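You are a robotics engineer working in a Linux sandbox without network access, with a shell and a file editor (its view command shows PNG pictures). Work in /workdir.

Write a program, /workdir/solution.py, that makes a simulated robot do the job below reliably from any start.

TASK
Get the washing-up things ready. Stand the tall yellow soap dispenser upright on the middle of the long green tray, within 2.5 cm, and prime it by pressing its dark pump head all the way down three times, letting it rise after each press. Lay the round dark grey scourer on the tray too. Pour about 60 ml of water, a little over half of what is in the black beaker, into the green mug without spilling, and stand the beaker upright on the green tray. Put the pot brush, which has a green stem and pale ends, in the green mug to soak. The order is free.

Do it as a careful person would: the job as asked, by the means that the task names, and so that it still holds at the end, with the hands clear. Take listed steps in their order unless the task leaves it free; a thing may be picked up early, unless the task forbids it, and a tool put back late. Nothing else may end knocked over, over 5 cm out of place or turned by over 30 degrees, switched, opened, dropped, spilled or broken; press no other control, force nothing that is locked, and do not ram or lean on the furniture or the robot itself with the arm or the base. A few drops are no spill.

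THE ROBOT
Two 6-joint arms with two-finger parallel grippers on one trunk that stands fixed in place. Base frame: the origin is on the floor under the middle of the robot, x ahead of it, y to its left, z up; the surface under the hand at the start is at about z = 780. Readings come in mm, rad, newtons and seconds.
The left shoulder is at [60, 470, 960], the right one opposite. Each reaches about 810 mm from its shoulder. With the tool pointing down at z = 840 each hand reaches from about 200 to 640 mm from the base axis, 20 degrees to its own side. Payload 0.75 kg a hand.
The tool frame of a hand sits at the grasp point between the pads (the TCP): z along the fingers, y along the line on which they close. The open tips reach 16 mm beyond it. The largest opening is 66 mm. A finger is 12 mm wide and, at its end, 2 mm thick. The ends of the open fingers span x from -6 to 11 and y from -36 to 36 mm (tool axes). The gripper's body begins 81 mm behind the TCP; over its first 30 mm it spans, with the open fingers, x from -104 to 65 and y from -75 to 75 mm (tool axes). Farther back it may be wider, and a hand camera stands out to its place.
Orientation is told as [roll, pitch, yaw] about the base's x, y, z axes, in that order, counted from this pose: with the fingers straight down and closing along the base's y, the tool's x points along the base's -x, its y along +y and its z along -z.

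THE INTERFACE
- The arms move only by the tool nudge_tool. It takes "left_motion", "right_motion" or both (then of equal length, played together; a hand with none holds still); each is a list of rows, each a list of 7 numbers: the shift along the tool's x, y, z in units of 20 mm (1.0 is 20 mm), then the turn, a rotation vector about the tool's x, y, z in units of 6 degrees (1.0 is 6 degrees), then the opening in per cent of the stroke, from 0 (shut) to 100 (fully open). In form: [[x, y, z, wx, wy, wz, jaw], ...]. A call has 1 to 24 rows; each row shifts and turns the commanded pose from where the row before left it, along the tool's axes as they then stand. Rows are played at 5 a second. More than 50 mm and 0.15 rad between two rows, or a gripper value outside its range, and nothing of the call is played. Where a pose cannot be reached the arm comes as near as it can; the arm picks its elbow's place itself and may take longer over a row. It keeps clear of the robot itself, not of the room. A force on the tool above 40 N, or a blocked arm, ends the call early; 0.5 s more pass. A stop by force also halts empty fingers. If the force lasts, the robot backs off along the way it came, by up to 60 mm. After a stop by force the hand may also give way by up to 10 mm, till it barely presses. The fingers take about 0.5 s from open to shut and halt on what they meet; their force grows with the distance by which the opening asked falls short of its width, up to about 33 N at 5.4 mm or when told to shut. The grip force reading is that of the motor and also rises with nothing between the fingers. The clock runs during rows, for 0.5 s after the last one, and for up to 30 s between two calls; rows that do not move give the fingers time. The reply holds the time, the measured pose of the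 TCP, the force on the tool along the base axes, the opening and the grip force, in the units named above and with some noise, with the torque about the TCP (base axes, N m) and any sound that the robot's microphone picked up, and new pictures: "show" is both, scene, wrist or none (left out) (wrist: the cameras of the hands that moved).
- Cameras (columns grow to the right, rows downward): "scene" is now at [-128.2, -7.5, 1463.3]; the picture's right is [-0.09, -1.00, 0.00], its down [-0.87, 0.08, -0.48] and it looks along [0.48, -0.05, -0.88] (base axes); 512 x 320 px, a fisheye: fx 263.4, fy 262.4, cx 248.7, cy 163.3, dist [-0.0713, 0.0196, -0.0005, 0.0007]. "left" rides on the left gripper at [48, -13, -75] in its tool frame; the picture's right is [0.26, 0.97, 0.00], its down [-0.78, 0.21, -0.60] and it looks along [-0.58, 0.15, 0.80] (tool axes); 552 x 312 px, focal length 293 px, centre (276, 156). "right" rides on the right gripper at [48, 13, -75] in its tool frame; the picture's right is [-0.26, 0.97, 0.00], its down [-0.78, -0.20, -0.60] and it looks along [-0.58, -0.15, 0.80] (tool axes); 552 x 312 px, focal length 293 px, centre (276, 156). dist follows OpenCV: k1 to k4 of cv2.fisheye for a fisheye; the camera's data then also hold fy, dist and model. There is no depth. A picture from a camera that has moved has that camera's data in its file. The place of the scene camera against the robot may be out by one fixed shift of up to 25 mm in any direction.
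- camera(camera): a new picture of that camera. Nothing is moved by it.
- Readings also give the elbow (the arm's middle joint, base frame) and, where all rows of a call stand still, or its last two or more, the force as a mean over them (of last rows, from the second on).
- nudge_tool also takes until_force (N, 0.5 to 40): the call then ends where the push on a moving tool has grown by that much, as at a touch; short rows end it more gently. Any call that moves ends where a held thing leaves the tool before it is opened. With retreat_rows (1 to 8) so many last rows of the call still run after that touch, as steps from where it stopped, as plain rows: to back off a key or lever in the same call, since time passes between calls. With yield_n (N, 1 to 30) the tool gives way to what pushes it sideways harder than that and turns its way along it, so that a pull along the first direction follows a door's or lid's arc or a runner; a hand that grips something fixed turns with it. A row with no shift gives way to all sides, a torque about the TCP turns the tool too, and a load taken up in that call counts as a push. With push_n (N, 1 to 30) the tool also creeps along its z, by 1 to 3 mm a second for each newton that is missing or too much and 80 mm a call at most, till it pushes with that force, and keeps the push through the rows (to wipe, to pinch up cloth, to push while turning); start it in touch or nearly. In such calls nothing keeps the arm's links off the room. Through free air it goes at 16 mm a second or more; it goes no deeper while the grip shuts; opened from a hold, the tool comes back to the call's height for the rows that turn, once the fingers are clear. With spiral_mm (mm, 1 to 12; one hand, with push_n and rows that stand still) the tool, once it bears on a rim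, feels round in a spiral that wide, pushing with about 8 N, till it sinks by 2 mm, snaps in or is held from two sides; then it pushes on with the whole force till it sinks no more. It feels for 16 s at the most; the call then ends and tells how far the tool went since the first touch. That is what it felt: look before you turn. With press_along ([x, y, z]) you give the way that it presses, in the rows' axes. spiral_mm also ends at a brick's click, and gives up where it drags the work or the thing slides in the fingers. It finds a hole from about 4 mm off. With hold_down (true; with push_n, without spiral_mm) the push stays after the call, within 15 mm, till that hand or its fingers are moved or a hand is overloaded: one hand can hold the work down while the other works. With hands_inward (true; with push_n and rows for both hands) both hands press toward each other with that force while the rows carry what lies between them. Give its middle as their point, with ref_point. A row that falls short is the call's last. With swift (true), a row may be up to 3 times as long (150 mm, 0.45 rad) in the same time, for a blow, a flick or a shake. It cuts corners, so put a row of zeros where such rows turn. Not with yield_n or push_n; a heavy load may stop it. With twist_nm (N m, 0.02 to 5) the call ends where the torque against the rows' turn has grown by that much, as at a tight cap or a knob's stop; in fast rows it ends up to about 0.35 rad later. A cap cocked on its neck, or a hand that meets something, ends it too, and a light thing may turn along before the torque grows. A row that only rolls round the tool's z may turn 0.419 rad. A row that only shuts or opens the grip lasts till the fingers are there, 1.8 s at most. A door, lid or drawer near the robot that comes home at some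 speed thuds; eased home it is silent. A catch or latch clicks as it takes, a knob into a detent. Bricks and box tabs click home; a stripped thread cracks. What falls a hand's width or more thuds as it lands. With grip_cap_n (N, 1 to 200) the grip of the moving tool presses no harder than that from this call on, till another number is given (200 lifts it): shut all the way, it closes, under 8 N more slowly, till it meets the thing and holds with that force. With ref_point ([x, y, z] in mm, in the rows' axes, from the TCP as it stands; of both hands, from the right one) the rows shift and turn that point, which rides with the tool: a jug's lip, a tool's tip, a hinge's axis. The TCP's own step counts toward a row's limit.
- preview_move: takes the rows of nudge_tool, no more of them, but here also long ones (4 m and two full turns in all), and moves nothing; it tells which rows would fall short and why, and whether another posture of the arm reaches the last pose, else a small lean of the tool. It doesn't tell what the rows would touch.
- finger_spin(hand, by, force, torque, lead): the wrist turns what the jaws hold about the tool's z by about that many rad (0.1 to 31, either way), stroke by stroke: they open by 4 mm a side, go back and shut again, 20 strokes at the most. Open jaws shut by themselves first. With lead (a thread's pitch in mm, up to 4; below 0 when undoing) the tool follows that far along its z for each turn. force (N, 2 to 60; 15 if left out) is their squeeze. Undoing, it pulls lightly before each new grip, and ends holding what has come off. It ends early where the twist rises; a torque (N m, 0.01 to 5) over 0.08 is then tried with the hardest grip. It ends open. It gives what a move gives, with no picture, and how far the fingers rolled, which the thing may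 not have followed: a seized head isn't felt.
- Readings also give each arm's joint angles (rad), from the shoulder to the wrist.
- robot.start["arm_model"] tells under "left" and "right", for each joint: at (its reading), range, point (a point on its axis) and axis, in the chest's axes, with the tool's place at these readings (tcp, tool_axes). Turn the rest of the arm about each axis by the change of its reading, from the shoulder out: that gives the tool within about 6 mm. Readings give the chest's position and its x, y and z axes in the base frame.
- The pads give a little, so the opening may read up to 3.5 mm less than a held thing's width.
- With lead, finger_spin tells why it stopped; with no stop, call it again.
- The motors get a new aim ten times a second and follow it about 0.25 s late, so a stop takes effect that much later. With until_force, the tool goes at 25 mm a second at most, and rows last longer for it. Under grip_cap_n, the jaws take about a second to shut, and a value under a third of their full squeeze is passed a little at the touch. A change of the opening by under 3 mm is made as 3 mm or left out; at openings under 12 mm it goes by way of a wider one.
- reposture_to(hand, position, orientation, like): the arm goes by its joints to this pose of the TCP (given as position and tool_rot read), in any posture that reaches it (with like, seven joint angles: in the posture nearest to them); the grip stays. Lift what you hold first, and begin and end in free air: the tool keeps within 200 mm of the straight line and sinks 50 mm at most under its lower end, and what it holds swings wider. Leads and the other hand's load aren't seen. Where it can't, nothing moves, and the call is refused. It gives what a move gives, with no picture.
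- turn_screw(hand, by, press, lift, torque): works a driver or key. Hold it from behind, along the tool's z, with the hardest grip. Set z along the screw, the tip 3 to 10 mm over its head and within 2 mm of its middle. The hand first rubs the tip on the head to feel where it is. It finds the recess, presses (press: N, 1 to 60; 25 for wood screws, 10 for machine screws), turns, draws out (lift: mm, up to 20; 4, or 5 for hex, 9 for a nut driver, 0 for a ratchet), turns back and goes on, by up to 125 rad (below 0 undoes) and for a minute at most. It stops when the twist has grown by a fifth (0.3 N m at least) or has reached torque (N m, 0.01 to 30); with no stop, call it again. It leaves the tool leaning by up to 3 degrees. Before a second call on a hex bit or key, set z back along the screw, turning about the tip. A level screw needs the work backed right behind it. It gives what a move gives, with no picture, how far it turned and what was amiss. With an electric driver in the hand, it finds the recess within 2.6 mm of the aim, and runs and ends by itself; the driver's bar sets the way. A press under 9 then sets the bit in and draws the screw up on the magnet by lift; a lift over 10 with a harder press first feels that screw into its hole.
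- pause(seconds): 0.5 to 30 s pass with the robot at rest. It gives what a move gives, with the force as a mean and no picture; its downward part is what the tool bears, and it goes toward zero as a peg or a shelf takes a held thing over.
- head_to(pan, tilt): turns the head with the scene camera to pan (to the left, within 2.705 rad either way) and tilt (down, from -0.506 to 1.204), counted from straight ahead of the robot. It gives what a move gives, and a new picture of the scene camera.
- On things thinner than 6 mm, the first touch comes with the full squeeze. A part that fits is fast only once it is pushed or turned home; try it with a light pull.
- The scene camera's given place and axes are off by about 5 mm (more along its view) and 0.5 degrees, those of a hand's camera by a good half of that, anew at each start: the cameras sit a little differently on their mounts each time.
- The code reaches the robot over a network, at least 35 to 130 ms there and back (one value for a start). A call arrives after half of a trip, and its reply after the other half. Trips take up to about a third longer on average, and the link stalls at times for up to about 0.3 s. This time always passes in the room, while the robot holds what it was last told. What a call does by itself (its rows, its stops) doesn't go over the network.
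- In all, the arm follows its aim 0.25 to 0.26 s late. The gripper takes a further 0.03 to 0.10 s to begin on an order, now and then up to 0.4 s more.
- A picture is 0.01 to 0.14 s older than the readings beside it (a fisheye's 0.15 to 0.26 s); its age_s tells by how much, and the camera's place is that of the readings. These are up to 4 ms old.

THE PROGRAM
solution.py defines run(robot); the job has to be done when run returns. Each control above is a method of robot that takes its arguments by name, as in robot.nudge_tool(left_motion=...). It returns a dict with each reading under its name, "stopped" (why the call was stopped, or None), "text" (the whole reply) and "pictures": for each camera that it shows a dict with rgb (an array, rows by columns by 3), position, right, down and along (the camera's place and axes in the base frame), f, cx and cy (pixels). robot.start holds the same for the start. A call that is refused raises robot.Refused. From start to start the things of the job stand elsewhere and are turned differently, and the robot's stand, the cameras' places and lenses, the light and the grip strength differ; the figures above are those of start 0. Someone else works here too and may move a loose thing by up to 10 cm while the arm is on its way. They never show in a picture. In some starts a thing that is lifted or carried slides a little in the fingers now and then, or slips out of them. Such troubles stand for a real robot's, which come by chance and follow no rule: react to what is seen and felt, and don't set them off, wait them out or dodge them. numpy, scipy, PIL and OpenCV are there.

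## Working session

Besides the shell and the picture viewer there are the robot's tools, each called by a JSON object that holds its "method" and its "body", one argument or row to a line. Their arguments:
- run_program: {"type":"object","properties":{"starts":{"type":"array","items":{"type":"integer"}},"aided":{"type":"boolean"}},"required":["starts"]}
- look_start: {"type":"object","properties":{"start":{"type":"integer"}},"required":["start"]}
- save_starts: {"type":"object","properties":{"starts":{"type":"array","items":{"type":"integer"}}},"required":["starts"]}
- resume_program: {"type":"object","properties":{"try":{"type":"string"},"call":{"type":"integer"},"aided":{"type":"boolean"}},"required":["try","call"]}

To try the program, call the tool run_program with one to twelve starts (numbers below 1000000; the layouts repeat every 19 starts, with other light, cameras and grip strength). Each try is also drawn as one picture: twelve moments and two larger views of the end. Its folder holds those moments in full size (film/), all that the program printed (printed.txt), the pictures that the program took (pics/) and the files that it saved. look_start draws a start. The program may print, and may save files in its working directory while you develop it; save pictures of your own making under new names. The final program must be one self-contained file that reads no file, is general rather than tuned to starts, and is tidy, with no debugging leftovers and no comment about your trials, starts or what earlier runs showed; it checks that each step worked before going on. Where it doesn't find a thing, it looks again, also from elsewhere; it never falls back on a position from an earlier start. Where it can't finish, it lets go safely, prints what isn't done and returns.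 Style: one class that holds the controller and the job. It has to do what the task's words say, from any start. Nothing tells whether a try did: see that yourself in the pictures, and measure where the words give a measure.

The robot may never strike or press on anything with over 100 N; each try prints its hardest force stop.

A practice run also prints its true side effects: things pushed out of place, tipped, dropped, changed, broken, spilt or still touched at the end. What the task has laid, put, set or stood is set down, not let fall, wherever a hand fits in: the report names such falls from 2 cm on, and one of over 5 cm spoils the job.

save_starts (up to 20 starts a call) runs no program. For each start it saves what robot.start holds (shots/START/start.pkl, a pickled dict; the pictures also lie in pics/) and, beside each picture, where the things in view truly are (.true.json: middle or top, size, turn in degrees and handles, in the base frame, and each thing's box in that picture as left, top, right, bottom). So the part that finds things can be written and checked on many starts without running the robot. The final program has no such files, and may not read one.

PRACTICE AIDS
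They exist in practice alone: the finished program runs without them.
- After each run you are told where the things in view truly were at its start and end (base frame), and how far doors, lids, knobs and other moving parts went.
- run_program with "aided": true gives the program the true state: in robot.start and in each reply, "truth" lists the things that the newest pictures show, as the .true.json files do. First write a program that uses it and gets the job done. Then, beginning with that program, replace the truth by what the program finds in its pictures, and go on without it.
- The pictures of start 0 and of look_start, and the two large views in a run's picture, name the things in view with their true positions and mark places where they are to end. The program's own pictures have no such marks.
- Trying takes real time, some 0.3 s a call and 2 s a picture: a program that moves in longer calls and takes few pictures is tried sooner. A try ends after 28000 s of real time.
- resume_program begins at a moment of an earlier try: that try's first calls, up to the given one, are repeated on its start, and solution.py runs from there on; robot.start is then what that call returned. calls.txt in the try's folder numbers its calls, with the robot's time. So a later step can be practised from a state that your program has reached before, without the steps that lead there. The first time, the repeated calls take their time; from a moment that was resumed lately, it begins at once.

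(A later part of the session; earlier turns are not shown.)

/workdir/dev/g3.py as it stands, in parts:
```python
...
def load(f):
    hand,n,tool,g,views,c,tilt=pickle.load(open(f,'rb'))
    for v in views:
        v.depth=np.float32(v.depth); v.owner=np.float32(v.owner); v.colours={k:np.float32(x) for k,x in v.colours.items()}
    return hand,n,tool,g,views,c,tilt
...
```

View /workdir/runs/073_start207/film.png

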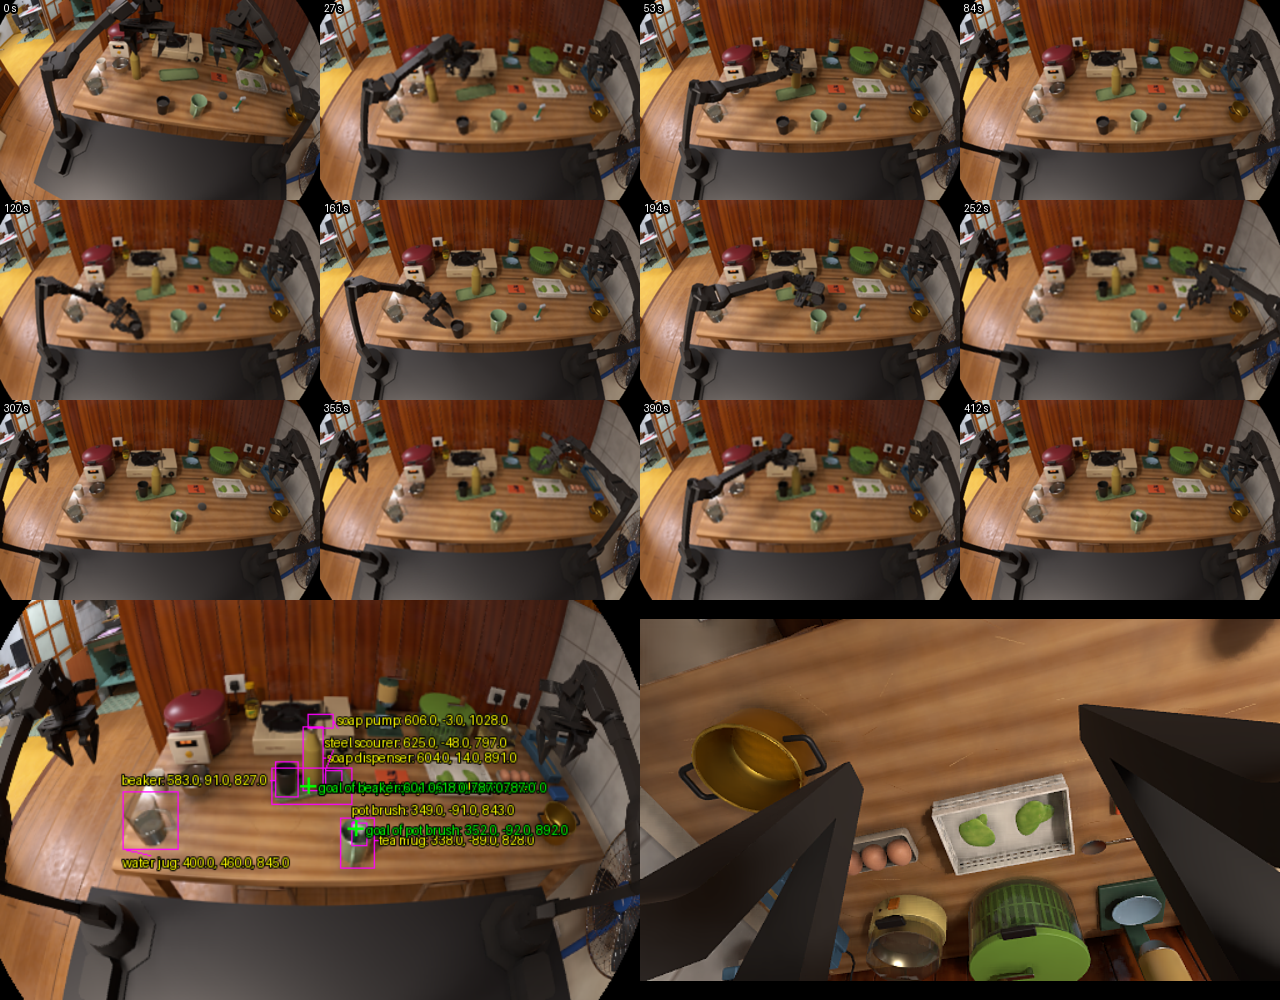

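```bash
cd /workdir; export OMP_NUM_THREADS=1 OPENBLAS_NUM_THREADS=1; cat runs/073_start200/pics/207_right.json; echo; ls runs/073_start200/pics | grep png | tr '\n' ' '; echo; python - <<'E'
import pickle,glob
for d in sorted(glob.glob('runs/072_start*'))+sorted(glob.glob('runs/071_start*')):
    calls,pics=pickle.load(open(d+'/log.pkl','rb'))
    seq=[]
    for k,kw,rep in calls:
        for t in rep.get('truth',[]):
            if t['name']=='soap pump':
                v={k:v for k,v in t.items() if k not in('name','box','centre','size')}
                s=round(float(t.get('slid_to',t.get('at',t.get('slid',-1)))),0) if any(k in t for k in('slid_to','at','slid')) else str(v)
                if not seq or seq[-1]!=s: seq.append(s)
    print(d[5:],seq if len(str(seq))<300 else str(seq)[:300])
E
```

```text
{"position": [389.8, -152.5, 1139.6], "right": [-0.4416, 0.892, 0.0971], "down": [0.572, 0.1965, 0.7964], "along": [0.6913, 0.4072, -0.597], "f": 292.9, "cx": 276.0, "cy": 156.0, "age_s": 0.109}
000_left.png 000_right.png 000_scene.png 003_scene.png 004_scene.png 005_left.png 006_right.png 009_left.png 013_right.png 015_scene.png 018_right.png 020_right.png 023_scene.png 024_right.png 026_right.png 031_scene.png 034_scene.png 055_scene.png 057_left.png 060_left.png 063_scene.png 064_left.png 066_left.png 075_scene.png 076_left.png 079_scene.png 081_right.png 084_scene.png 085_left.png 104_scene.png 106_left.png 109_left.png 111_left.png 114_scene.png 115_left.png 117_left.png 122_scene.png 125_scene.png 132_scene.png 141_scene.png 160_scene.png 162_right.png 166_right.png 168_right.png 170_scene.png 171_right.png 173_right.png 177_scene.png 178_right.png 182_scene.png 184_left.png 186_scene.png 187_right.png 205_scene.png 207_right.png 210_scene.png 248_scene.png 
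072_start122 ["{'handles': [[418.0, 378.0, 1031.0]], 'moves': 'slides', 'axis': [0.0, 0.0, -1.0], 'now': -0.0, 'shut_open': [0.0, 14.0]}", "{'handles': [[417.0, 377.0, 1031.0]], 'moves': 'slides', 'axis': [0.0, 0.0, -1.0], 'now': -0.0, 'shut_open': [0.0, 14.0]}", "{'handles': [[417.0, 377.0, 1061.0]], 'moves': '
072_start123 ["{'handles': [[450.0, 287.0, 1031.0]], 'moves': 'slides', 'axis': [0.0, 0.0, -1.0], 'now': -0.0, 'shut_open': [0.0, 14.0]}", "{'handles': [[449.0, 286.0, 1032.0]], 'moves': 'slides', 'axis': [0.0, 0.0, -1.0], 'now': -0.0, 'shut_open': [0.0, 14.0]}", "{'handles': [[448.0, 284.0, 1065.0]], 'moves': '
072_start124 ["{'handles': [[497.0, 68.0, 1031.0]], 'moves': 'slides', 'axis': [0.0, 0.0, -1.0], 'now': -0.0, 'shut_open': [0.0, 14.0]}", "{'handles': [[497.0, 67.0, 1031.0]], 'moves': 'slides', 'axis': [0.0, 0.0, -1.0], 'now': -0.0, 'shut_open': [0.0, 14.0]}", "{'handles': [[499.0, 67.0, 1055.0]], 'moves': 'sli
072_start125 ["{'handles': [[573.0, 164.0, 1031.0]], 'moves': 'slides', 'axis': [0.0, 0.0, -1.0], 'now': -0.0, 'shut_open': [0.0, 14.0]}", "{'handles': [[574.0, 163.0, 1031.0]], 'moves': 'slides', 'axis': [0.0, 0.0, -1.0], 'now': -0.0, 'shut_open': [0.0, 14.0]}", "{'handles': [[576.0, 162.0, 1057.0]], 'moves': '
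072_start126 ["{'handles': [[434.0, 283.0, 1031.0]], 'moves': 'slides', 'axis': [0.0, 0.0, -1.0], 'now': -0.0, 'shut_open': [0.0, 14.0]}", "{'handles': [[435.0, 283.0, 1031.0]], 'moves': 'slides', 'axis': [0.0, 0.0, -1.0], 'now': -0.0, 'shut_open': [0.0, 14.0]}", "{'handles': [[435.0, 282.0, 1060.0]], 'moves': '
072_start127 ["{'handles': [[518.0, 232.0, 1031.0]], 'moves': 'slides', 'axis': [0.0, 0.0, -1.0], 'now': -0.0, 'shut_open': [0.0, 14.0]}", "{'handles': [[518.0, 231.0, 1031.0]], 'moves': 'slides', 'axis': [0.0, 0.0, -1.0], 'now': -0.0, 'shut_open': [0.0, 14.0]}", "{'handles': [[516.0, 231.0, 1062.0]], 'moves': '
072_start128 ["{'handles': [[445.0, 168.0, 1031.0]], 'moves': 'slides', 'axis': [0.0, 0.0, -1.0], 'now': -0.0, 'shut_open': [0.0, 14.0]}", "{'handles': [[447.0, 168.0, 1032.0]], 'moves': 'slides', 'axis': [-0.01, 0.0, -1.0], 'now': -0.0, 'shut_open': [0.0, 14.0]}", "{'handles': [[445.0, 167.0, 1059.0]], 'moves':
072_start129 ["{'handles': [[528.0, 331.0, 1031.0]], 'moves': 'slides', 'axis': [0.0, 0.0, -1.0], 'now': -0.0, 'shut_open': [0.0, 14.0]}", "{'handles': [[528.0, 330.0, 1031.0]], 'moves': 'slides', 'axis': [0.0, 0.0, -1.0], 'now': -0.0, 'shut_open': [0.0, 14.0]}", "{'handles': [[527.0, 331.0, 1062.0]], 'moves': '
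072_start130 ["{'handles': [[488.0, 276.0, 1031.0]], 'moves': 'slides', 'axis': [0.0, 0.0, -1.0], 'now': -0.0, 'shut_open': [0.0, 14.0]}", "{'handles': [[489.0, 276.0, 1031.0]], 'moves': 'slides', 'axis': [0.0, 0.0, -1.0], 'now': -0.0, 'shut_open': [0.0, 14.0]}", "{'handles': [[488.0, 276.0, 1061.0]], 'moves': '
072_start131 ["{'handles': [[543.0, 267.0, 1031.0]], 'moves': 'slides', 'axis': [0.0, 0.0, -1.0], 'now': -0.0, 'shut_open': [0.0, 14.0]}", "{'handles': [[543.0, 265.0, 1032.0]], 'moves': 'slides', 'axis': [0.0, 0.0, -1.0], 'now': -0.0, 'shut_open': [0.0, 14.0]}", "{'handles': [[549.0, 268.0, 1034.0]], 'moves': '
071_start110 ["{'handles': [[528.0, 331.0, 1031.0]], 'moves': 'slides', 'axis': [0.0, 0.0, -1.0], 'now': -0.0, 'shut_open': [0.0, 14.0]}", "{'handles': [[529.0, 330.0, 1031.0]], 'moves': 'slides', 'axis': [0.0, 0.0, -1.0], 'now': -0.0, 'shut_open': [0.0, 14.0]}", "{'handles': [[530.0, 330.0, 1062.0]], 'moves': '
071_start111 ["{'handles': [[488.0, 276.0, 1031.0]], 'moves': 'slides', 'axis': [0.0, 0.0, -1.0], 'now': -0.0, 'shut_open': [0.0, 14.0]}", "{'handles': [[490.0, 276.0, 1032.0]], 'moves': 'slides', 'axis': [-0.01, 0.0, -1.0], 'now': -0.0, 'shut_open': [0.0, 14.0]}", "{'handles': [[492.0, 270.0, 1033.0]], 'moves':
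071_start112 ["{'handles': [[543.0, 267.0, 1031.0]], 'moves': 'slides', 'axis': [0.0, 0.0, -1.0], 'now': -0.0, 'shut_open': [0.0, 14.0]}", "{'handles': [[544.0, 266.0, 1032.0]], 'moves': 'slides', 'axis': [0.0, 0.0, -1.0], 'now': -0.0, 'shut_open': [0.0, 14.0]}", "{'handles': [[544.0, 267.0, 1060.0]], 'moves': '
071_start113 ["{'handles': [[428.0, 267.0, 1031.0]], 'moves': 'slides', 'axis': [0.0, 0.0, -1.0], 'now': -0.0, 'shut_open': [0.0, 14.0]}", "{'handles': [[429.0, 267.0, 1031.0]], 'moves': 'slides', 'axis': [0.0, 0.0, -1.0], 'now': -0.0, 'shut_open': [0.0, 14.0]}", "{'handles': [[429.0, 258.0, 1036.0]], 'moves': '
071_start114 ["{'handles': [[476.0, 229.0, 1031.0]], 'moves': 'slides', 'axis': [0.0, 0.0, -1.0], 'now': -0.0, 'shut_open': [0.0, 14.0]}", "{'handles': [[477.0, 232.0, 1032.0]], 'moves': 'slides', 'axis': [0.0, -0.01, -1.0], 'now': -0.0, 'shut_open': [0.0, 14.0]}", "{'handles': [[476.0, 233.0, 1033.0]], 'moves':
071_start115 ["{'handles': [[534.0, 292.0, 1031.0]], 'moves': 'slides', 'axis': [0.0, 0.0, -1.0], 'now': -0.0, 'shut_open': [0.0, 14.0]}", "{'handles': [[534.0, 293.0, 1061.0]], 'moves': 'slides', 'axis': [-0.01, 0.0, -1.0], 'now': -0.0, 'shut_open': [0.0, 14.0]}", "{'handles': [[534.0, 293.0, 1062.0]], 'moves':
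071_start116 ["{'handles': [[421.0, 154.0, 1031.0]], 'moves': 'slides', 'axis': [0.0, 0.0, -1.0], 'now': -0.0, 'shut_open': [0.0, 14.0]}", "{'handles': [[421.0, 154.0, 1062.0]], 'moves': 'slides', 'axis': [-0.01, 0.0, -1.0], 'now': -0.0, 'shut_open': [0.0, 14.0]}", "{'handles': [[477.0, 89.0, 1071.0]], 'moves': 
071_start117 ["{'handles': [[565.0, 284.0, 1031.0]], 'moves': 'slides', 'axis': [0.0, 0.0, -1.0], 'now': -0.0, 'shut_open': [0.0, 14.0]}", "{'handles': [[564.0, 284.0, 1061.0]], 'moves': 'slides', 'axis': [-0.01, 0.0, -1.0], 'now': -0.0, 'shut_open': [0.0, 14.0]}", "{'handles': [[556.0, 176.0, 1058.0]], 'moves':
071_start118 ["{'handles': [[534.0, 330.0, 1031.0]], 'moves': 'slides', 'axis': [0.0, 0.0, -1.0], 'now': -0.0, 'shut_open': [0.0, 14.0]}", "{'handles': [[534.0, 329.0, 1060.0]], 'moves': 'slides', 'axis': [-0.01, 0.0, -1.0], 'now': -0.0, 'shut_open': [0.0, 14.0]}", "{'handles': [[616.0, 204.0, 1069.0]], 'moves':
071_start119 ["{'handles': [[403.0, 175.0, 1031.0]], 'moves': 'slides', 'axis': [0.0, 0.0, -1.0], 'now': -0.0, 'shut_open': [0.0, 14.0]}", "{'handles': [[402.0, 174.0, 1032.0]], 'moves': 'slides', 'axis': [0.0, 0.0, -1.0], 'now': -0.0, 'shut_open': [0.0, 14.0]}", "{'handles': [[401.0, 174.0, 1061.0]], 'moves': '
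071_start120 ["{'handles': [[538.0, 203.0, 1031.0]], 'moves': 'slides', 'axis': [0.0, 0.0, -1.0], 'now': -0.0, 'shut_open': [0.0, 14.0]}", "{'handles': [[540.0, 203.0, 1032.0]], 'moves': 'slides', 'axis': [-0.01, 0.0, -1.0], 'now': -0.0, 'shut_open': [0.0, 14.0]}", "{'handles': [[539.0, 202.0, 1059.0]], 'moves':
071_start121 ["{'handles': [[364.0, 129.0, 1031.0]], 'moves': 'slides', 'axis': [0.0, 0.0, -1.0], 'now': -0.0, 'shut_open': [0.0, 14.0]}", "{'handles': [[366.0, 129.0, 1032.0]], 'moves': 'slides', 'axis': [-0.01, 0.0, -1.0], 'now': -0.0, 'shut_open': [0.0, 14.0]}", "{'handles': [[364.0, 129.0, 1061.0]], 'moves':
```

```bash
cd /workdir; cat dev/hlog.py; for s in 125 131 122; do echo == $s; cut -c1-220 runs/072_start$s/log.txt | head -60; done
```

```text
# ---- development wrapper (logs, pictures); not part of the final program
import pickle, time, traceback, os
np.set_printoptions(precision=1, suppress=True, linewidth=220)
TN={'soap dispenser':'dispenser','sponge tray':'tray','tea mug':'mug','beaker':'beaker','pot brush':'brush','steel scourer':'scourer','soap pump':'pump'}
class Spy:
    def __init__(s,robot): s.r=robot; s.start=robot.start; s.Refused=robot.Refused; s.calls=[]; s.truth={}; s.n=0; s.see(robot.start)
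    def see(s,rep):
        for t in rep.get('truth',[]):
            if t['name'] in TN: s.truth[TN[t['name']]]=t
    def __getattr__(s,k):
        def f(**kw):
            rep=getattr(s.r,k)(**kw); s.n+=1; s.see(rep); s.last=rep
            s.calls.append((k,kw,{a:b for a,b in rep.items() if a not in('pictures',)}))
            if rep.get('stopped') or any('out of reach' in a for a in rep): LOG('  STOP',rep.get('stopped'),[a for a in rep if 'out of reach' in a]); NOTE.append(f"stop@{s.n}:{str(rep.get('stopped'))[:12]}")
            snd=[l for l in rep.get('text','').split('\n') if 'sound' in l or 'heard' in l]
            if snd: LOG('  SOUND',snd); NOTE.append(f'sound@{s.n}')
            watch(rep)
            return rep
        return f
PREV={}
def watch(rep):
    w=W[0]
    if w is None: return
    keep=w.readings
    if 'left_position' in rep: w.readings=rep
    for t in rep.get('truth',[]):
        n=TN.get(t['name'])
        if n=='brush' and n not in w.things: n='fallen brush'
        if n not in w.things: continue
        h=w.things[n].hand; c=np.array(t['centre'],float); tilt=t.get('tilt',0)
        if h: c=transform(np.linalg.inv(w.tool(h)),c[None])[0] if 0 else c-transform(w.stance(n),np.array([[0,0,HEIGHT[n]/2]]))[0]; tilt=tilt-np.arccos(min(w.stance(n)[2,2],1))/DEG
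        p=PREV.get(n)
        if h and p and p[0]!=h: p=PREV[n]=(h,p[1]-transform(w.stance(n),np.array([[0,0,HEIGHT[n]/2]]))[0]*[1,1,0]-[0,0,w.table_top()+w.things[n].lift+HEIGHT[n]/2],0)
        if p is None or p[0]!=h: PREV[n]=(h,c,tilt); continue
        if np.linalg.norm(c-p[1])>(7 if h else 3) or abs(tilt-p[2])>5:
            LOG('  TRUE',n,'in hand' if h else 'loose',c-p[1],'tilt',float(tilt),'w',rep.get(str(h)+'_width'),'z',float(t['centre'][2]-TABLE-HEIGHT[n]/2)); PREV[n]=(h,c,tilt)
            if np.linalg.norm(c-p[1])>9: NOTE.append(f"{'slid' if h else 'moved'}:{n[:3]}@{w.robot.n}:{np.linalg.norm(c-p[1]):.0f}")
    w.readings=keep
LINES=[]; NOTE=[]; W=[None]
def LOG(*a): LINES.append(f'{W[0].robot.n:3d} '+' '.join(f'{x:.1f}' if isinstance(x,float) else str(x) for x in a))
def tpos(t,n):
    c=np.array(t['centre'][:2],float); y=t['yaw']*DEG
    return c-15*np.array([np.cos(y),np.sin(y)])*(n=='mug')
def overlay(w,view):
    im=np.uint8(255*(view.rgb[...,::-1]/255)**.75).copy(); cam=w.camera_pose(view,w.state)
    e=np.uint8(view.owner==len(PARTS)); im[(e-cv2.erode(e,None))>0]=(0,0,255)
    for n in w.things:
        if not w.things[n].found: continue
        for use in('find','turn'):
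            for col,P,N,m in w.outline(view,cam,n,w.stance(n),use,70):
                u,d=project(view,cam,P)
                for p,v in zip(u,w.in_sight(view,n,u,d)):
                    if v: im[int(p[1]+.5),int(p[0]+.5)]=(255,255,0) if n in view.seen else (255,0,255)
    return im
class Dev(WashingUp):
    def look(s,camera):
        before={n:place_of(s.stance(n)) for n in s.standing()}
        v=super().look(camera); cam=s.camera_pose(v,s.state); T=s.robot.truth
        sc=' '.join('%s%s%.2f/%.1f'%(n[:3],' ' if n in v.seen else '!',*m) for n in s.standing() for m in [s.match(v,cam,n,s.stance(n))] if m[1]>.2)
        mv=[f'{n} {place_of(s.stance(n))-before[n]}' for n in before if n in s.things and np.linalg.norm(place_of(s.stance(n))-before[n])>9]
        err=''
        if all(n.split()[-1] in T and s.things[n].found for n in s.things):
            E={n:place_of(s.stance(n))[:2]-tpos(T[n.split()[-1]],n) for n in s.things}; m=np.median(list(E.values()),0); err=' | '+' '.join(f'{n[:3]}{e-m}' for n,e in E.items() if np.linalg.norm(e-m)>4 or s.things[n].hand)
        LOG('look',camera,sc,err,*(['MOVED',mv] if mv else []))
        os.makedirs('ov',exist_ok=True); cv2.imwrite(f'ov/{s.robot.n:03d}_{camera}.jpg',overlay(s,v),[1,92])
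        s.pics.append((s.robot.n,camera,s.robot.last,s.readings,s.state.copy(),s.doubt.copy(),{n:dict(vars(t)) for n,t in s.things.items()}))
        return v
    def sight_fingers(s,h):
        super().sight_fingers(h); LOG('seat',h,s.state[SLOT[h]][:3])
    def take(s,camera):
        v=s.last_view=super().take(camera); return v
    def watch_grip(s,hand,views):
        import copy
        n=s.held_by(hand); g=s.things[n].grip; a=s.stance(n); tool=s.tool(hand); super().watch_grip(hand,views); b=s.stance(n); T=s.robot.truth; txt=''; c=None
        if n in T:
            E=[place_of(s.stance(k))[:2]-tpos(T[k],k) for k in s.standing() if k in T]; H={'dispenser':215}.get(n,HEIGHT[n])
            c=np.array(T[n]['centre'])+[*np.median(E,0),s.table_top()-TABLE]; txt=f"centre err {transform(a,np.array([[0,0,H/2]]))[0]-c} -> {transform(b,np.array([[0,0,H/2]]))[0]-c} true tilt {T[n].get('tilt',0)} est {np.arccos(min(1,b[2,2]))/DEG:.0f}"
        LOG('  grip',n,[v.camera for v in views],*([] if s.things[n].grip is g else ['CHANGED foot',place_of(b-a),to_vector(np.linalg.inv(a)@b)[3:]/DEG]),txt)
        if s.things[n].grip is not g: NOTE.append(f'regrip:{n[:3]}@{s.robot.n}:{np.linalg.norm(place_of(b-a)):.0f}')
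        own=s.last_view; own.seen=[n]; cv2.imwrite(f'ov/{s.robot.n:03d}_{hand}_held.jpg',overlay(s,own),[1,92])
        slim=[SimpleNamespace(**{k:x for k,x in vars(v).items() if k not in('rgb','shades','colours','depth','owner')},rgb=np.uint8(v.rgb),depth=np.float16(v.depth),owner=np.int8(v.owner),colours={k:np.float16(x) for k,x in v.colours.items() if k in [p.colour for p in PARTS[n]]}) for v in [*views,own]]
        os.makedirs('grips',exist_ok=True); pickle.dump((hand,n,tool,g,slim,c,T.get(n,{}).get('tilt',0)),open(f'grips/{s.robot.n:03d}.pkl','wb'))
    def water_in(s,v,n):
        r=super().water_in(v,n); LOG('water',n,r); NOTE.append(f'{n} {r and round(r,1)}ml'); return r
    def glide(s,hand,path,pace,free=True):
        r=super().glide(hand,path,pace,free); m=place_of(s.tool(hand)-s.pose_at(hand,np.atleast_2d(path)[-1]))
        LOG(' glide',hand[0],len(path),'at',place_of(s.tool(hand)).round(),'miss',m,'q',(s.joints(hand)/DEG).round(),'w',s.readings[hand+'_width']); return r
    def sink(s,hand,step,reach):
        p=place_of(s.tool(hand)); o=[]
        try:
            for x in super().sink(hand,step,reach): o.append(round(float(x[2]),1)); yield x
        finally: LOG(' sink',o,'drift',place_of(s.tool(hand))-p,'z',float(place_of(s.stance(s.held_by(hand)))[2]-TABLE-s.state[SLOT['table']][0]) if s.held_by(hand) else '','F',s.readings[hand+'_force'])
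    def set_jaw(s,hand,w):
        r=super().set_jaw(hand,w); LOG(' jaw',hand[0],w,r); return r
def dump(s,name):
    d={k:v for k,v in vars(s).items() if k not in('robot','pics','last_view')}; d['arms']={h:SimpleNamespace(**{**vars(a),'goal':None}) for h,a in s.arms.items()}
    pickle.dump(d,open(name,'wb'))
def restore(robot,name,cls=None):
    w=W[0]=(cls or Dev)(Spy(robot)); w.pics=[]; vars(w).update(pickle.load(open(name,'rb'))); return w
def finish(w):
    print(*NOTE,f'calls {w.robot.n} t {w.readings["t"]:.0f} cpu {time.process_time():.0f}')
    open('log.txt','w').write('\n'.join(LINES)+'\n'); pickle.dump((w.robot.calls,w.pics),open('log.pkl','wb'))
def wrap(k):
    def f(s,*a):
        if k in('pour','take_stock','put_down','pick_up'): os.makedirs('st',exist_ok=True); dump(s,f'st/{s.robot.n}_{k}.pkl')
        d=[(f'{x.name if hasattr(x,"name") else ""} {x.hand} cost {x.cost:.1f} dip {np.arcsin(-x.grasp[2,2])/DEG:.0f}' if isinstance(x,SimpleNamespace) else x) for x in a if isinstance(x,(str,float,SimpleNamespace))]
        LOG(k.upper(),*d)
        if k=='bring': NOTE.append(a[0].name[:3]+a[0].hand[0].upper())
        try: return getattr(WashingUp,k)(s,*a)
        except Setback as e: LOG('SETBACK in',k,e); raise
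    setattr(Dev,k,f)
for k in('bring','pick_up','put_down','pour','press','prime','seek','confirm','let_go','take_stock','set_aside','lower','examine'): wrap(k)
def run(robot):
    w=W[0]=Dev(Spy(robot)); w.pics=[]; t0=time.process_time()
    try: w.run()
    except Exception: LOG(traceback.format_exc()); print(traceback.format_exc()[-600:])
    finally:
        finish(w)
== 125
  4 look scene tra 0.97/1.0 dis 0.94/1.0 mug 0.85/1.0 bea 0.71/1.0 bru 0.94/1.0 sco 0.95/1.0  | 
  5 seat left [0.3 2.1 5.5]
  6 seat right [ 0.1 -0.9  0.9]
  7  glide l 1 at [ 367.  235. 1133.] miss [-0.5  0.4  2. ] q [ 37.   6.  68.   1. 104. -38.] w 66.1
  8 look left tra 0.90/0.7 dis 0.81/0.4 mug 0.84/0.7 bea 0.57/1.0 bru 0.90/0.9 sco 0.92/1.0  | 
  9  glide l 1 at [ 289.  470. 1177.] miss [-0.9  0.4 -2.6] q [  0. -20.  88.  -1. 112.  -1.] w 66.1
 10  glide r 1 at [ 300. -166. 1132.] miss [2.  0.1 0.4] q [ 52.   6.  69.  -0. 103.   7.] w 66.1
 11 look right tra 0.87/0.6 dis 0.89/1.0 mug 0.75/1.0 bea 0.66/0.5 sco 0.99/1.0  | 
 12  glide r 1 at [ 287. -468. 1178.] miss [-2.9  1.9 -1.7] q [  1. -20.  88.  -4. 112.  -1.] w 66.1
 12 TAKE_STOCK
 13 look scene tra 0.94/1.0 dis 0.93/1.0 mug 0.87/1.0 bea 0.69/1.0 bru 0.91/1.0 sco 0.94/1.0  | 
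 13 BRING beaker right cost 4.0 dip 26
 14  glide r 1 at [ 465.  -74. 1008.] miss [-0.4 -1.1  2. ] q [46. 31. 57. -5. 74.  3.] w 66.1
 15 look right tra 0.97/0.9  | 
 15 EXAMINE right mug
 16  glide r 1 at [ 273. -230. 1029.] miss [1.2 0.1 0.3] q [ 49.  -8. 106.  -3.  81.   4.] w 66.1
 17 look right tra 0.93/1.0 dis 0.83/0.6 mug 0.81/1.0 bea 0.69/0.3 bru 0.84/0.5 sco 0.98/0.9  | 
 17 EXAMINE right beaker
 18  glide r 1 at [315.  -0. 967.] miss [-2.3  0.4 -0.3] q [62. 30. 65. -4. 75.  1.] w 66.1
 19 look right dis 0.83/0.7 bea 0.63/1.0  | 
 19 water beaker 112.0
 19 PICK_UP beaker right cost 4.3 dip 26
 20  glide r 2 at [331.  64. 853.] miss [ 3.3 -2.2  0.4] q [ 80.  49.  77. -81.  58. 116.] w 66.1
 21 look scene tra 0.93/1.0 dis 0.95/1.0 mug 0.95/0.6 bru!0.67/0.2 sco 0.93/1.0  | 
 22 look right tra 0.62/0.7 dis 0.85/0.3 bea 0.84/0.7  | 
 23  glide r 3 at [354.  72. 838.] miss [-0.8  0.9 -0.5] q [ 78.  52.  73. -83.  56. 115.] w 66.1
 24 look right tra 0.48/0.6 dis 0.50/0.2 bea 0.83/0.6  | 
 25  glide r 3 at [385.  77. 823.] miss [-0.1  0.6 -0.9] q [ 74.  56.  67. -83.  54. 113.] w 66.1
 26  jaw r 0 56.0
 27  glide r 3 at [385.  77. 854.] miss [ 0.2 -1.  -4. ] q [ 74.  53.  68. -81.  55. 109.] w 56.0
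 28 look scene tra 0.93/1.0 dis 0.94/1.0 mug 0.96/0.5 sco 0.94/0.8  | bea[-0.7 -1. ]
 28 POUR right 112.0
 30  glide r 2 at [306. -91. 856.] miss [-1.4  0.7 -2. ] q [ 80.  42.  89. -63.  85. 133.] w 56.0
 30 CONFIRM right
 31 look scene tra 0.91/1.0 dis 0.95/1.0 mug 0.97/0.5 sco 0.91/0.9  | bea[ 0.4 -0.2]
 32  glide r 6 at [307. -92. 918.] miss [-0.7 -0.4  0.1] q [ 80.  35.  89. -62.  89. 126.] w 56.0
 34  glide r 10 at [ 341. -134.  935.] miss [ 1.7 -0.   1.8] q [ 66.  14. 104. -45.  61. 121.] w 56.0
 35 look scene tra 0.90/0.7 dis 0.95/1.0  | bea[-12.7  19.4]
 38  glide r 10 at [308. -93. 917.] miss [ 0.5 -1.  -1.8] q [ 80.  35.  89. -62.  89. 126.] w 56.0
 38 PUT_DOWN right
 41  glide r 4 at [627.  23. 871.] miss [ 1.  -4.3 -1.1] q [ 45.  61.  47. -61.  17.  62.] w 56.0
 41 CONFIRM right
 42 look scene dis 0.95/1.0 mug 0.82/0.8  | bea[0.2 0.8]
 43  glide l 1 at [441. 164. 946.] miss [ 2.5 -1.9  3.7] q [ 34.  11. 105.  24.  33. -43.] w 66.1
 44 look left tra 0.92/0.4 dis!0.74/0.3 mug!0.56/0.2  | bea[-0.1  0.1]
 45  glide l 1 at [ 288.  470. 1177.] miss [-1.6 -0.4 -2.8] q [  1. -20.  87.  -1. 112.  -1.] w 66.1
 46 look scene dis 0.92/1.0 mug 0.81/0.8  | bea[0.1 0.3]
 47  glide r 1 at [627.  29. 872.] miss [0.3 1.6 1.1] q [ 46.  62.  45. -58.  17.  60.] w 55.7
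 48  glide r 2 at [626.  28. 855.] miss [-0.9  0.5  0. ] q [ 46.  63.  46. -64.  16.  66.] w 55.7
 48 LOWER right
 58  sink [2.8, 3.9, 7.5, 0.1, 5.1, 4.1, 3.6, 0.5, 0.4] drift [  0.9   3.  -28. ] z 4.1 F [5.4, 7.8, -4.0]
 58 LET_GO right
 59  jaw r 70.0 65.8
 60  glide r 6 at [574.   4. 856.] miss [-1.   3.2  3.3] q [  47.   51.   72. -114.   16.  118.] w 65.8
 62  glide r 2 at [ 289. -471. 1178.] miss [-0.6 -0.9 -1.8] q [  1. -20.  88.  -4. 113.  -1.] w 65.8
 62 TAKE_STOCK
 63 look scene tra 0.94/0.8 dis 0.95/1.0 mug 0.87/1.0 bea 0.81/1.0 bru 0.91/1.0 sco 0.94/1.0  | 
 64  glide r 1 at [ 308. -206.  960.] miss [-2.1  2.1 -0.1] q [ 47.   2. 107.  -3.  69.   3.] w 65.8
 65 look right tra 0.87/0.8 dis 0.63/0.3 mug 0.77/0.9 bea 0.65/0.5 sco 0.94/1.0  | 
 66  glide r 1 at [ 289. -470. 1180.] miss [-0.9  0.2 -0.1] q [  1. -20.  87.  -3. 114.  -1.] w 65.8
== 131
  4 look scene tra 0.95/1.0 dis 0.90/1.0 mug 0.91/1.0 bea 0.68/1.0 bru 0.83/1.0 sco 0.94/1.0  | bru[ 4.6 -0.9]
  5 seat left [-0.8 -0.   0.4]
  6 seat right [-1.7 -0.4 -0.8]
  7  glide l 1 at [ 296.  167. 1132.] miss [-1.7  0.3  0.1] q [ 52.   6.  69.  -0. 103.   7.] w 66.1
  8 look left tra 0.88/0.8 dis 0.85/0.6 mug 0.46/0.2 bea 0.58/1.0 sco 0.95/0.9  | tra[-3.7  1.8] bru[ 5.3 -1. ] MOVED ['tray [-13.9   7.6  -1. ]', 'dispenser [-13.    8.2  -1. ]', 'mug [-13.6   5.8  -1. ]', 'beaker [-14.
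  9  glide l 1 at [ 290.  470. 1180.] miss [ 0.3  0.2 -0.5] q [  0. -20.  87.  -2. 112.   3.] w 66.1
 10  glide r 1 at [ 298. -167. 1129.] miss [-0.1 -0.9 -2.2] q [ 52.   6.  70.  -1. 103.   7.] w 66.1
 11 look right tra 0.88/1.0 dis 0.72/0.6 mug 0.77/1.0 bru 0.73/0.3 sco 0.98/1.0  | dis[-2.8  3.7] bru[ 6.4 -1.6]
 12  glide r 1 at [ 288. -467. 1179.] miss [-1.5  3.2 -0.9] q [  1. -20.  87.   1. 112.  -1.] w 66.1
 12 TAKE_STOCK
 13 look scene tra 0.96/1.0 dis 0.94/1.0 mug 0.90/1.0 bea 0.66/1.0 bru 0.85/1.0 sco 0.96/1.0  | dis[-3.   3.3] bru[ 6.6 -1.3]
 13 BRING dispenser left cost 0.1 dip 3
 14  glide l 1 at [ 457.   96. 1031.] miss [2.6 2.6 1.4] q [44. 33. 49. -3. 88.  6.] w 66.1
 15 look left tra 0.97/1.0  | dis[-3.3  2.7] bru[ 6.3 -1.4]
 15 EXAMINE left dispenser
 16  glide l 1 at [ 452.  276. 1066.] miss [-0.5 -1.2  2.5] q [27. 14. 70. -2. 94.  6.] w 66.1
 17 look left dis 0.83/1.0  | bru[ 5.3 -1.4]
 17 PICK_UP dispenser left cost 0.1 dip 3
 19  glide l 2 at [475. 267. 975.] miss [-1.   3.  -9.6] q [  44.   13.  132. -130.   62.  156.] w 66.1
 20 look scene tra 0.97/1.0 mug 0.90/1.0 bea 0.64/1.0 bru 0.82/1.0 sco 0.96/1.0  | bru[ 5.5 -1.1]
 21 look left   | bru[ 5.6 -1. ]
 22  glide l 3 at [508. 263. 988.] miss [ 2.2 -1.8  5.9] q [  41.   15.  126. -133.   59.  156.] w 66.1
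 23  glide l 1 at [505. 265. 980.] miss [-0.4  0.6 -2.5] q [  41.   16.  127. -133.   60.  156.] w 66.1
 24  glide l 1 at [504. 266. 984.] miss [-1.2  1.1  1.9] q [  41.   15.  127. -133.   60.  156.] w 66.1
 25 look left   | bru[ 5.6 -1. ]
 26  glide l 4 at [544. 264. 982.] miss [ 1.6 -0.9  2. ] q [  37.   20.  120. -136.   56.  156.] w 66.1
 27  jaw l 0 22.4
 28   TRUE dispenser in hand [ -1.    1.  -26.3] tilt 2.4 w 4.5 z -14.5
 28 SETBACK in pick_up the dispenser has slid in the fingers
 28 SETBACK in bring the dispenser has slid in the fingers
 29   TRUE dispenser in hand [ 0.2  0.2 25. ] tilt 2.4 w None z -14.5
 29 look scene tra 0.96/1.0 mug 0.90/1.0 bea 0.63/1.0 bru 0.83/1.0 sco 0.95/1.0  | dis[-0.8  1.2] bru[ 5.9 -0.8]
 30   grip dispenser ['scene'] centre err [-1.8  2.7  1.8] -> [-1.8  2.7  1.8] true tilt 2 est 1
 30 PUT_DOWN left
 33  glide l 3 at [ 602.   14. 1058.] miss [ -1.4  -0.7 -10.9] q [ 53.  48.  51. -95.  47. 102.] w 4.5
 33 CONFIRM left
 34 look scene tra 0.90/0.6 mug 0.87/1.0 bea 0.63/1.0 bru 0.83/1.0 sco 0.96/1.0  | dis[-3.9  4. ] bru[ 6.1 -0.8]
 35  glide r 1 at [ 494. -188. 1015.] miss [ 2.9 -2.8  3.3] q [ 29.  23.  69.  13.  74. -48.] w 66.1
 36 look right tra 0.83/0.8 bea 0.11/0.3  | dis[-2.5  3. ] bru[ 6.3 -0.6]
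 37  glide r 1 at [ 292. -471. 1182.] miss [ 2.1 -1.5  1.9] q [ -1. -19.  86.   1. 113.  -2.] w 66.1
 38 look scene tra 0.92/0.6 mug 0.88/1.0 bea 0.62/1.0 bru 0.83/1.0 sco 0.96/1.0  | dis[-2.3  3.1] bru[ 6.3 -0.7]
 39   grip dispenser ['scene', 'right'] centre err [-1.8  3.6  0.7] -> [-1.8  3.6  0.7] true tilt 3 est 1
 40  glide l 2 at [ 605.   15. 1033.] miss [-0.4 -1.  -6.8] q [ 52.  50.  53. -99.  47. 108.] w 4.5
 40 LOWER left
 48  sink [9.3, 4.9, 4.2, 0.8, 0.3, -0.1, 0.3] drift [ -0.6  -0.7 -20.2] z 5.0 F [-2.6, 0.3, 0.4]
 48 LET_GO left 30.7
 49  jaw l 66.4 66.1
 50   TRUE dispenser loose [-3. 15. -3.] tilt 0.0 w None z -14.5
 50  glide l 3 at [605.  16. 980.] miss [-0.4  0.8 -2. ] q [  52.   53.   56. -105.   49.  117.] w 66.1
 51  glide l 6 at [537.  20. 986.] miss [-2.7 -1.3  3.2] q [  58.   44.   74. -108.   56.  126.] w 66.1
 53  glide l 2 at [ 290.  471. 1180.] miss [ 0.4  1.1 -0.4] q [  1. -20.  87.  -2. 112.   3.] w 66.1
 53 TAKE_STOCK
 54 look scene tra 0.93/0.8 dis 0.80/1.0 mug 0.90/1.0 bea 0.64/1.0 bru 0.83/1.0 sco 0.94/1.0  | bru[ 5.8 -0.5]
 54 BRING beaker left cost 2.4 dip 26
 55  glide l 1 at [ 472.  168. 1049.] miss [-0.8 -2.5 -0.8] q [ 37.  33.  43.  -1. 102. -12.] w 66.1
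 56 look left tra 0.97/0.8 dis 0.80/1.0  | bru[ 5.7 -0.5]
 56 EXAMINE left mug
 57  glide l 1 at [ 303.    5. 1031.] miss [-1.5 -0.3  2.2] q [ 63.  35.  44.  -2.  98. -12.] w 66.1
 58 look left tra 0.79/0.3 dis 0.55/0.5 mug 0.85/1.0 bru 0.96/1.0 sco 0.96/1.0  | 
 58 EXAMINE left beaker
== 122
  4 look scene tra 0.90/1.0 dis 0.88/0.9 mug 0.83/1.0 bea 0.74/1.0 bru 0.75/1.0 sco 0.94/1.0  | tra[-4.7 -1.3] sco[-4.2 -1.5]
  5 seat left [-0.6  1.8 -0.8]
  6 seat right [ 1.8 -0.8  3.9]
  7  glide l 1 at [ 369.  233. 1130.] miss [ 0.9 -0.9 -1.1] q [ 37.   7.  68.   1. 104. -38.] w 66.0
  8 look left tra 0.97/0.5 mug 0.82/1.0 bru 0.80/1.0 sco 0.93/1.0  | 
  9  glide l 1 at [ 288.  470. 1179.] miss [-1.6 -0.3 -0.9] q [ -1. -20.  87.   3. 113.   4.] w 66.0
 10  glide r 1 at [ 297. -165. 1132.] miss [-0.5  1.   0.5] q [ 52.   6.  69.  -0. 103.   7.] w 66.0
 11 look right tra 0.90/1.0 bru 0.85/1.0 sco 0.93/1.0  | dis[5.4 1.8] MOVED ['scourer [-5.9 -7.7 -2. ]']
 12  glide r 1 at [ 287. -469. 1180.] miss [-3.1  0.8 -0.3] q [  0. -20.  88.   2. 110.  -0.] w 66.0
 12 TAKE_STOCK
 13 look scene tra 0.93/1.0 dis 0.92/0.9 mug 0.84/1.0 bea 0.71/1.0 bru 0.80/1.0 sco 0.96/1.0  | dis[4.8 1.9]
 13 BRING beaker left cost 0.3 dip 40
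 14  glide l 1 at [ 477.  119. 1031.] miss [-0.8  0.6  1.5] q [38. 33. 47.  2. 89.  7.] w 66.0
 15 look left tra 0.98/0.9 sco 0.96/0.7  | dis[5.9 1.4]
 15 EXAMINE left mug
 16  glide l 1 at [ 280.  163. 1028.] miss [-0.4 -0.5  0.2] q [53.  3. 92.  2. 82.  9.] w 66.0
 17 look left tra 0.74/0.3 mug 0.84/1.0 bea 0.71/0.5 bru 0.89/0.6 sco 0.95/1.0  | dis[7.6 1.1]
 17 EXAMINE left beaker
 18  glide l 1 at [294. 305. 982.] miss [-1.1  0.8  1.6] q [ 34. -13. 119.   2.  71.   9.] w 66.0
 19 look left tra 0.94/1.0 dis!0.51/0.2 bea 0.71/1.0  | dis[7.5 1.2]
 19 water beaker 112.9
 19 PICK_UP beaker left cost 0.3 dip 40
 20  glide l 2 at [331. 254. 862.] miss [-1.4  0.7 -3.2] q [ 63.  16. 127. -58.  60. 141.] w 66.0
 21 look scene tra 0.97/1.0 mug 0.85/1.0 bru 0.80/1.0 sco 0.97/1.0  | dis[7.4 1.2]
 22 look left tra!0.49/0.2 dis 0.55/0.5 bea 0.78/0.6  | dis[6.7 1.4]
 23  glide l 3 at [353. 266. 846.] miss [-0.3  1.5 -0.2] q [ 59.  19. 127. -63.  56. 143.] w 66.0
 24 look left dis 0.33/0.3 bea 0.62/0.5  | dis[6.4 1.3]
 25  glide l 3 at [378. 274. 827.] miss [ 1.8 -2.5  2.1] q [ 54.  23. 126. -68.  53. 146.] w 66.0
 26   TRUE beaker loose [ 2. -4.  0.] tilt 0.0 w None z 0.5
 26  jaw l 0 56.0
 27  glide l 3 at [379. 272. 861.] miss [ 1.2 -1.7 -0.2] q [ 54.  17. 125. -64.  55. 139.] w 56.0
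 28 look scene tra 0.97/1.0 mug 0.85/1.0 bru 0.78/1.0 sco 0.97/1.0  | dis[6.  0.8] bea[2.4 0.9]
 28 POUR left 112.9
 31  glide l 3 at [278.  60. 859.] miss [-1.7 -0.  -1.7] q [ 79.  37.  88. -48.  75. 131.] w 56.2
 31 CONFIRM left
 32 look scene tra 0.97/1.0 dis 0.77/0.5 mug 0.84/0.3 bru 0.78/1.0 sco 0.96/1.0  | dis[6.2 1. ] bea[-0.1  1.8]
 33  glide l 6 at [280.  59. 920.] miss [ 0.8 -0.3 -1.5] q [ 79.  31.  86. -47.  80. 124.] w 56.2
 35  glide l 10 at [329.  82. 936.] miss [-0.5  1.8  0.7] q [ 61.  23.  83. -17.  71.  96.] w 56.2
 36 look scene dis 0.74/0.3 mug 0.62/0.2 bru 0.77/1.0 sco 0.80/1.0  | dis[7.  1.5] bea[-20.3  -6. ]
 39  glide l 10 at [278.  60. 923.] miss [-1.1  0.8  1.6] q [ 79.  30.  86. -47.  81. 124.] w 56.0
 39 PUT_DOWN left
 45  glide l 3 at [623.  54. 878.] miss [0.6 2.4 2.7] q [ 41.  53.  54. -39.  34.  62.] w 55.9
 45 CONFIRM left
 46 look scene tra 0.76/0.3 dis 0.73/0.4 mug 0.87/1.0 bru 0.78/1.0 sco 0.96/1.0  | dis[6.1 1.8] bea[-0.4 -2. ] sco[-4.1 -0.6]
 47  glide l 2 at [622.  54. 861.] miss [0.4 1.4 2.4] q [ 41.  54.  55. -42.  32.  65.] w 55.9
 47 LOWER left
 59  sink [0.2, 3.9, 4.0, 3.9, 4.0, 6.2, 5.6, 1.6, 3.5, 0.3, 0.1] drift [  1.8  -0.4 -33.4] z 1.0 F [-5.6, 5.0, 3.9]
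 59 LET_GO left
 60  jaw l 70.0 65.8
 61  glide l 6 at [576.  65. 870.] miss [1.4 0.1 2.6] q [ 44.  44.  73. -56.  28.  82.] w 65.8
 63  glide l 2 at [ 290.  471. 1184.] miss [0.3 0.9 3.5] q [ -1. -21.  86.   2. 112.   5.] w 65.8
 63 TAKE_STOCK
 64 look scene tra 0.91/0.8 dis 0.88/1.0 mug 0.87/1.0 bea 0.74/1.0 bru 0.76/1.0 sco 0.95/1.0  | dis[6.4 1.7]
 65  glide l 2 at [316. 140. 958.] miss [-1.2  0.6 -1.3] q [51. 12. 93.  3. 72.  8.] w 65.8
 66 look left mug 0.83/0.9 bea 0.80/0.4 sco 0.96/1.0  | dis[6.6 1.6]
 67  glide l 2 at [ 289.  470. 1179.] miss [-0.7  0.2 -1.1] q [ -1. -20.  87.   2. 112.   5.] w 65.8
 67 water mug 57.9
 67 BRING dispenser left cost 0.1 dip 15
 68  glide l 1 at [ 466.  184. 1028.] miss [-0.7 -0.4 -0.8] q [34. 20. 68.  2. 80.  9.] w 65.8
 69 look left tra 0.95/0.7 bea 0.57/1.0 sco 0.97/0.6  | dis[6.7 1.5]
```

```bash
cd /workdir; export OMP_NUM_THREADS=1 OPENBLAS_NUM_THREADS=1; grep -n "BRING dispenser" runs/072_start125/log.txt; awk '/BRING dispenser/{f=1} f{print} f&&/TAKE_STOCK/{exit}' runs/072_start125/log.txt | cut -c1-230; python - <<'E'
import pickle,glob
for d in sorted(glob.glob('runs/072_start*')):
    calls,pics=pickle.load(open(d+'/log.pkl','rb'))
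    seq=[]
    for k,kw,rep in calls:
        for t in rep.get('truth',[]):
            if t['name']=='soap pump':
                s=int(round(t['now']))
                if not seq or seq[-1]!=s: seq.append(s)
    print(d[5:],seq)
E
```

```text
131:143 BRING dispenser left cost 2.2 dip 3
143 BRING dispenser left cost 2.2 dip 3
144  glide l 2 at [ 461.   56. 1015.] miss [1.7 0.4 9.2] q [47. 33. 52. -2. 76.  3.] w 66.1
145 look left tra 0.95/0.7 dis!0.73/0.3 bea 0.73/0.7 sco 0.96/1.0  | 
145 EXAMINE left dispenser
146  glide l 2 at [ 472.  201. 1051.] miss [ 1.7 -2.1 -0.5] q [34. 20. 65. -1. 85.  2.] w 66.1
147 look left tra!0.60/0.3 dis 0.84/1.0 bea 0.68/0.6  | 
147 PICK_UP dispenser left cost 2.4 dip 3
148  glide l 2 at [517. 140. 984.] miss [-0.5  3.2 -1. ] q [ 57.  43.  75. -89.  84. 116.] w 66.1
149 look scene tra 0.93/0.5 mug 0.85/0.8 bru 0.71/0.6 sco 0.84/1.0  | 
150 look left   | 
151  glide l 3 at [544. 150. 983.] miss [ 1.3 -1.2 -0.9] q [ 54.  45.  73. -91.  81. 116.] w 66.1
152  glide l 1 at [543. 152. 984.] miss [0.2 0.8 0.1] q [ 54.  45.  73. -91.  82. 116.] w 66.1
153 look left   | 
154  glide l 3 at [575. 167. 982.] miss [ 0.6 -1.1  0.1] q [ 50.  46.  70. -93.  78. 116.] w 66.1
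155  jaw l 0 22.3
157  glide l 3 at [ 578.  165. 1009.] miss [ 3.  -2.6 -7.4] q [ 50.  45.  68. -91.  78. 110.] w 22.3
158 look scene tra 0.89/0.6 mug 0.86/0.8 bea 0.53/0.3 bru 0.75/0.6 sco 0.84/1.0  | dis[-0.5  1.3]
159   grip dispenser ['scene'] centre err [1.3 0.6 0.2] -> [1.3 0.6 0.2] true tilt 1 est 1
159 PUT_DOWN left
163  glide l 3 at [ 622.  -49. 1043.] miss [-0.5  1.9 -0.2] q [  47.   53.   45. -107.   16.  107.] w 22.3
163 CONFIRM left
164 look scene tra 0.92/0.6 mug 0.86/0.8 bea 0.81/0.4 bru 0.73/0.6 sco 0.82/1.0  | dis[3.5 1.7]
165  glide r 1 at [ 446. -133. 1040.] miss [ 1.9 -0.3 -0.9] q [42. 25. 59. -4. 87.  4.] w 66.1
166 look right tra 0.86/0.6 bea 0.76/0.8 sco 0.97/1.0  | dis[3.6 1.4]
167  glide r 1 at [ 288. -466. 1180.] miss [-2.1  3.5  0. ] q [  1. -20.  87.  -3. 113.  -1.] w 66.1
168 look scene tra 0.94/0.6 mug 0.85/0.8 bea 0.81/0.4 bru 0.70/0.6 sco 0.84/1.0  | dis[3.1 1.1]
169   grip dispenser ['scene', 'right'] centre err [3.4 0.8 0.1] -> [3.4 0.8 0.1] true tilt 0 est 0
170  glide l 3 at [ 622.  -48. 1003.] miss [ -0.4   2.3 -11. ] q [  47.   55.   48. -119.   17.  120.] w 22.3
170 LOWER left
177  sink [14.0, 1.5, 0.1, -0.0, 0.1, -0.1] drift [ -1.3   2.  -15.7] z 5.6 F [-5.1, 5.2, 1.1]
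177 LET_GO left
178  jaw l 66.3 65.5
179  glide l 6 at [565. -13. 999.] miss [0.1 0.5 5.3] q [  49.   41.   77. -141.   28.  144.] w 65.5
181  glide l 2 at [ 287.  471. 1178.] miss [-2.7  0.9 -2.2] q [  1. -20.  87.  -1. 113.  -1.] w 65.5
181 TAKE_STOCK
072_start122 [0, 6, 10, 14, 0, 5, 11, 13, 14, 0, 6, 10, 14, 0]
072_start123 [0, 2, 7, 13, 14, 0, 3, 7, 11, 14, 0, 2, 6, 11, 14, 0]
072_start124 [0, 1, 5, 9, 12, 14, 0, 3, 7, 12, 14, 0, 3, 5, 11, 14, 0]
072_start125 [0, 1, 5, 10, 11, 14, 0, 8, 11, 14, 0, 1, 4, 10, 14, 0]
072_start126 [0, 1, 6, 9, 13, 14, 0, 1, 4, 7, 13, 14, 0, 1, 3, 9, 14, 0]
072_start127 [0, 6, 10, 14, 0, 2, 9, 11, 14, 0, 2, 10, 14, 0]
072_start128 [0, 4, 10, 12, 14, 0, 2, 8, 11, 14, 0, 3, 8, 14, 0]
072_start129 [0, 2, 9, 13, 14, 0, 2, 7, 12, 14, 0, 2, 6, 10, 14, 0]
072_start130 [0, 2, 4, 10, 14, 0, 3, 9, 12, 14, 0, 3, 10, 12, 14, 0]
072_start131 [0, 1, 0, 1, 2, 10, 14, 0, 1, 8, 12, 14, 0, 2, 11, 14, 0]
```

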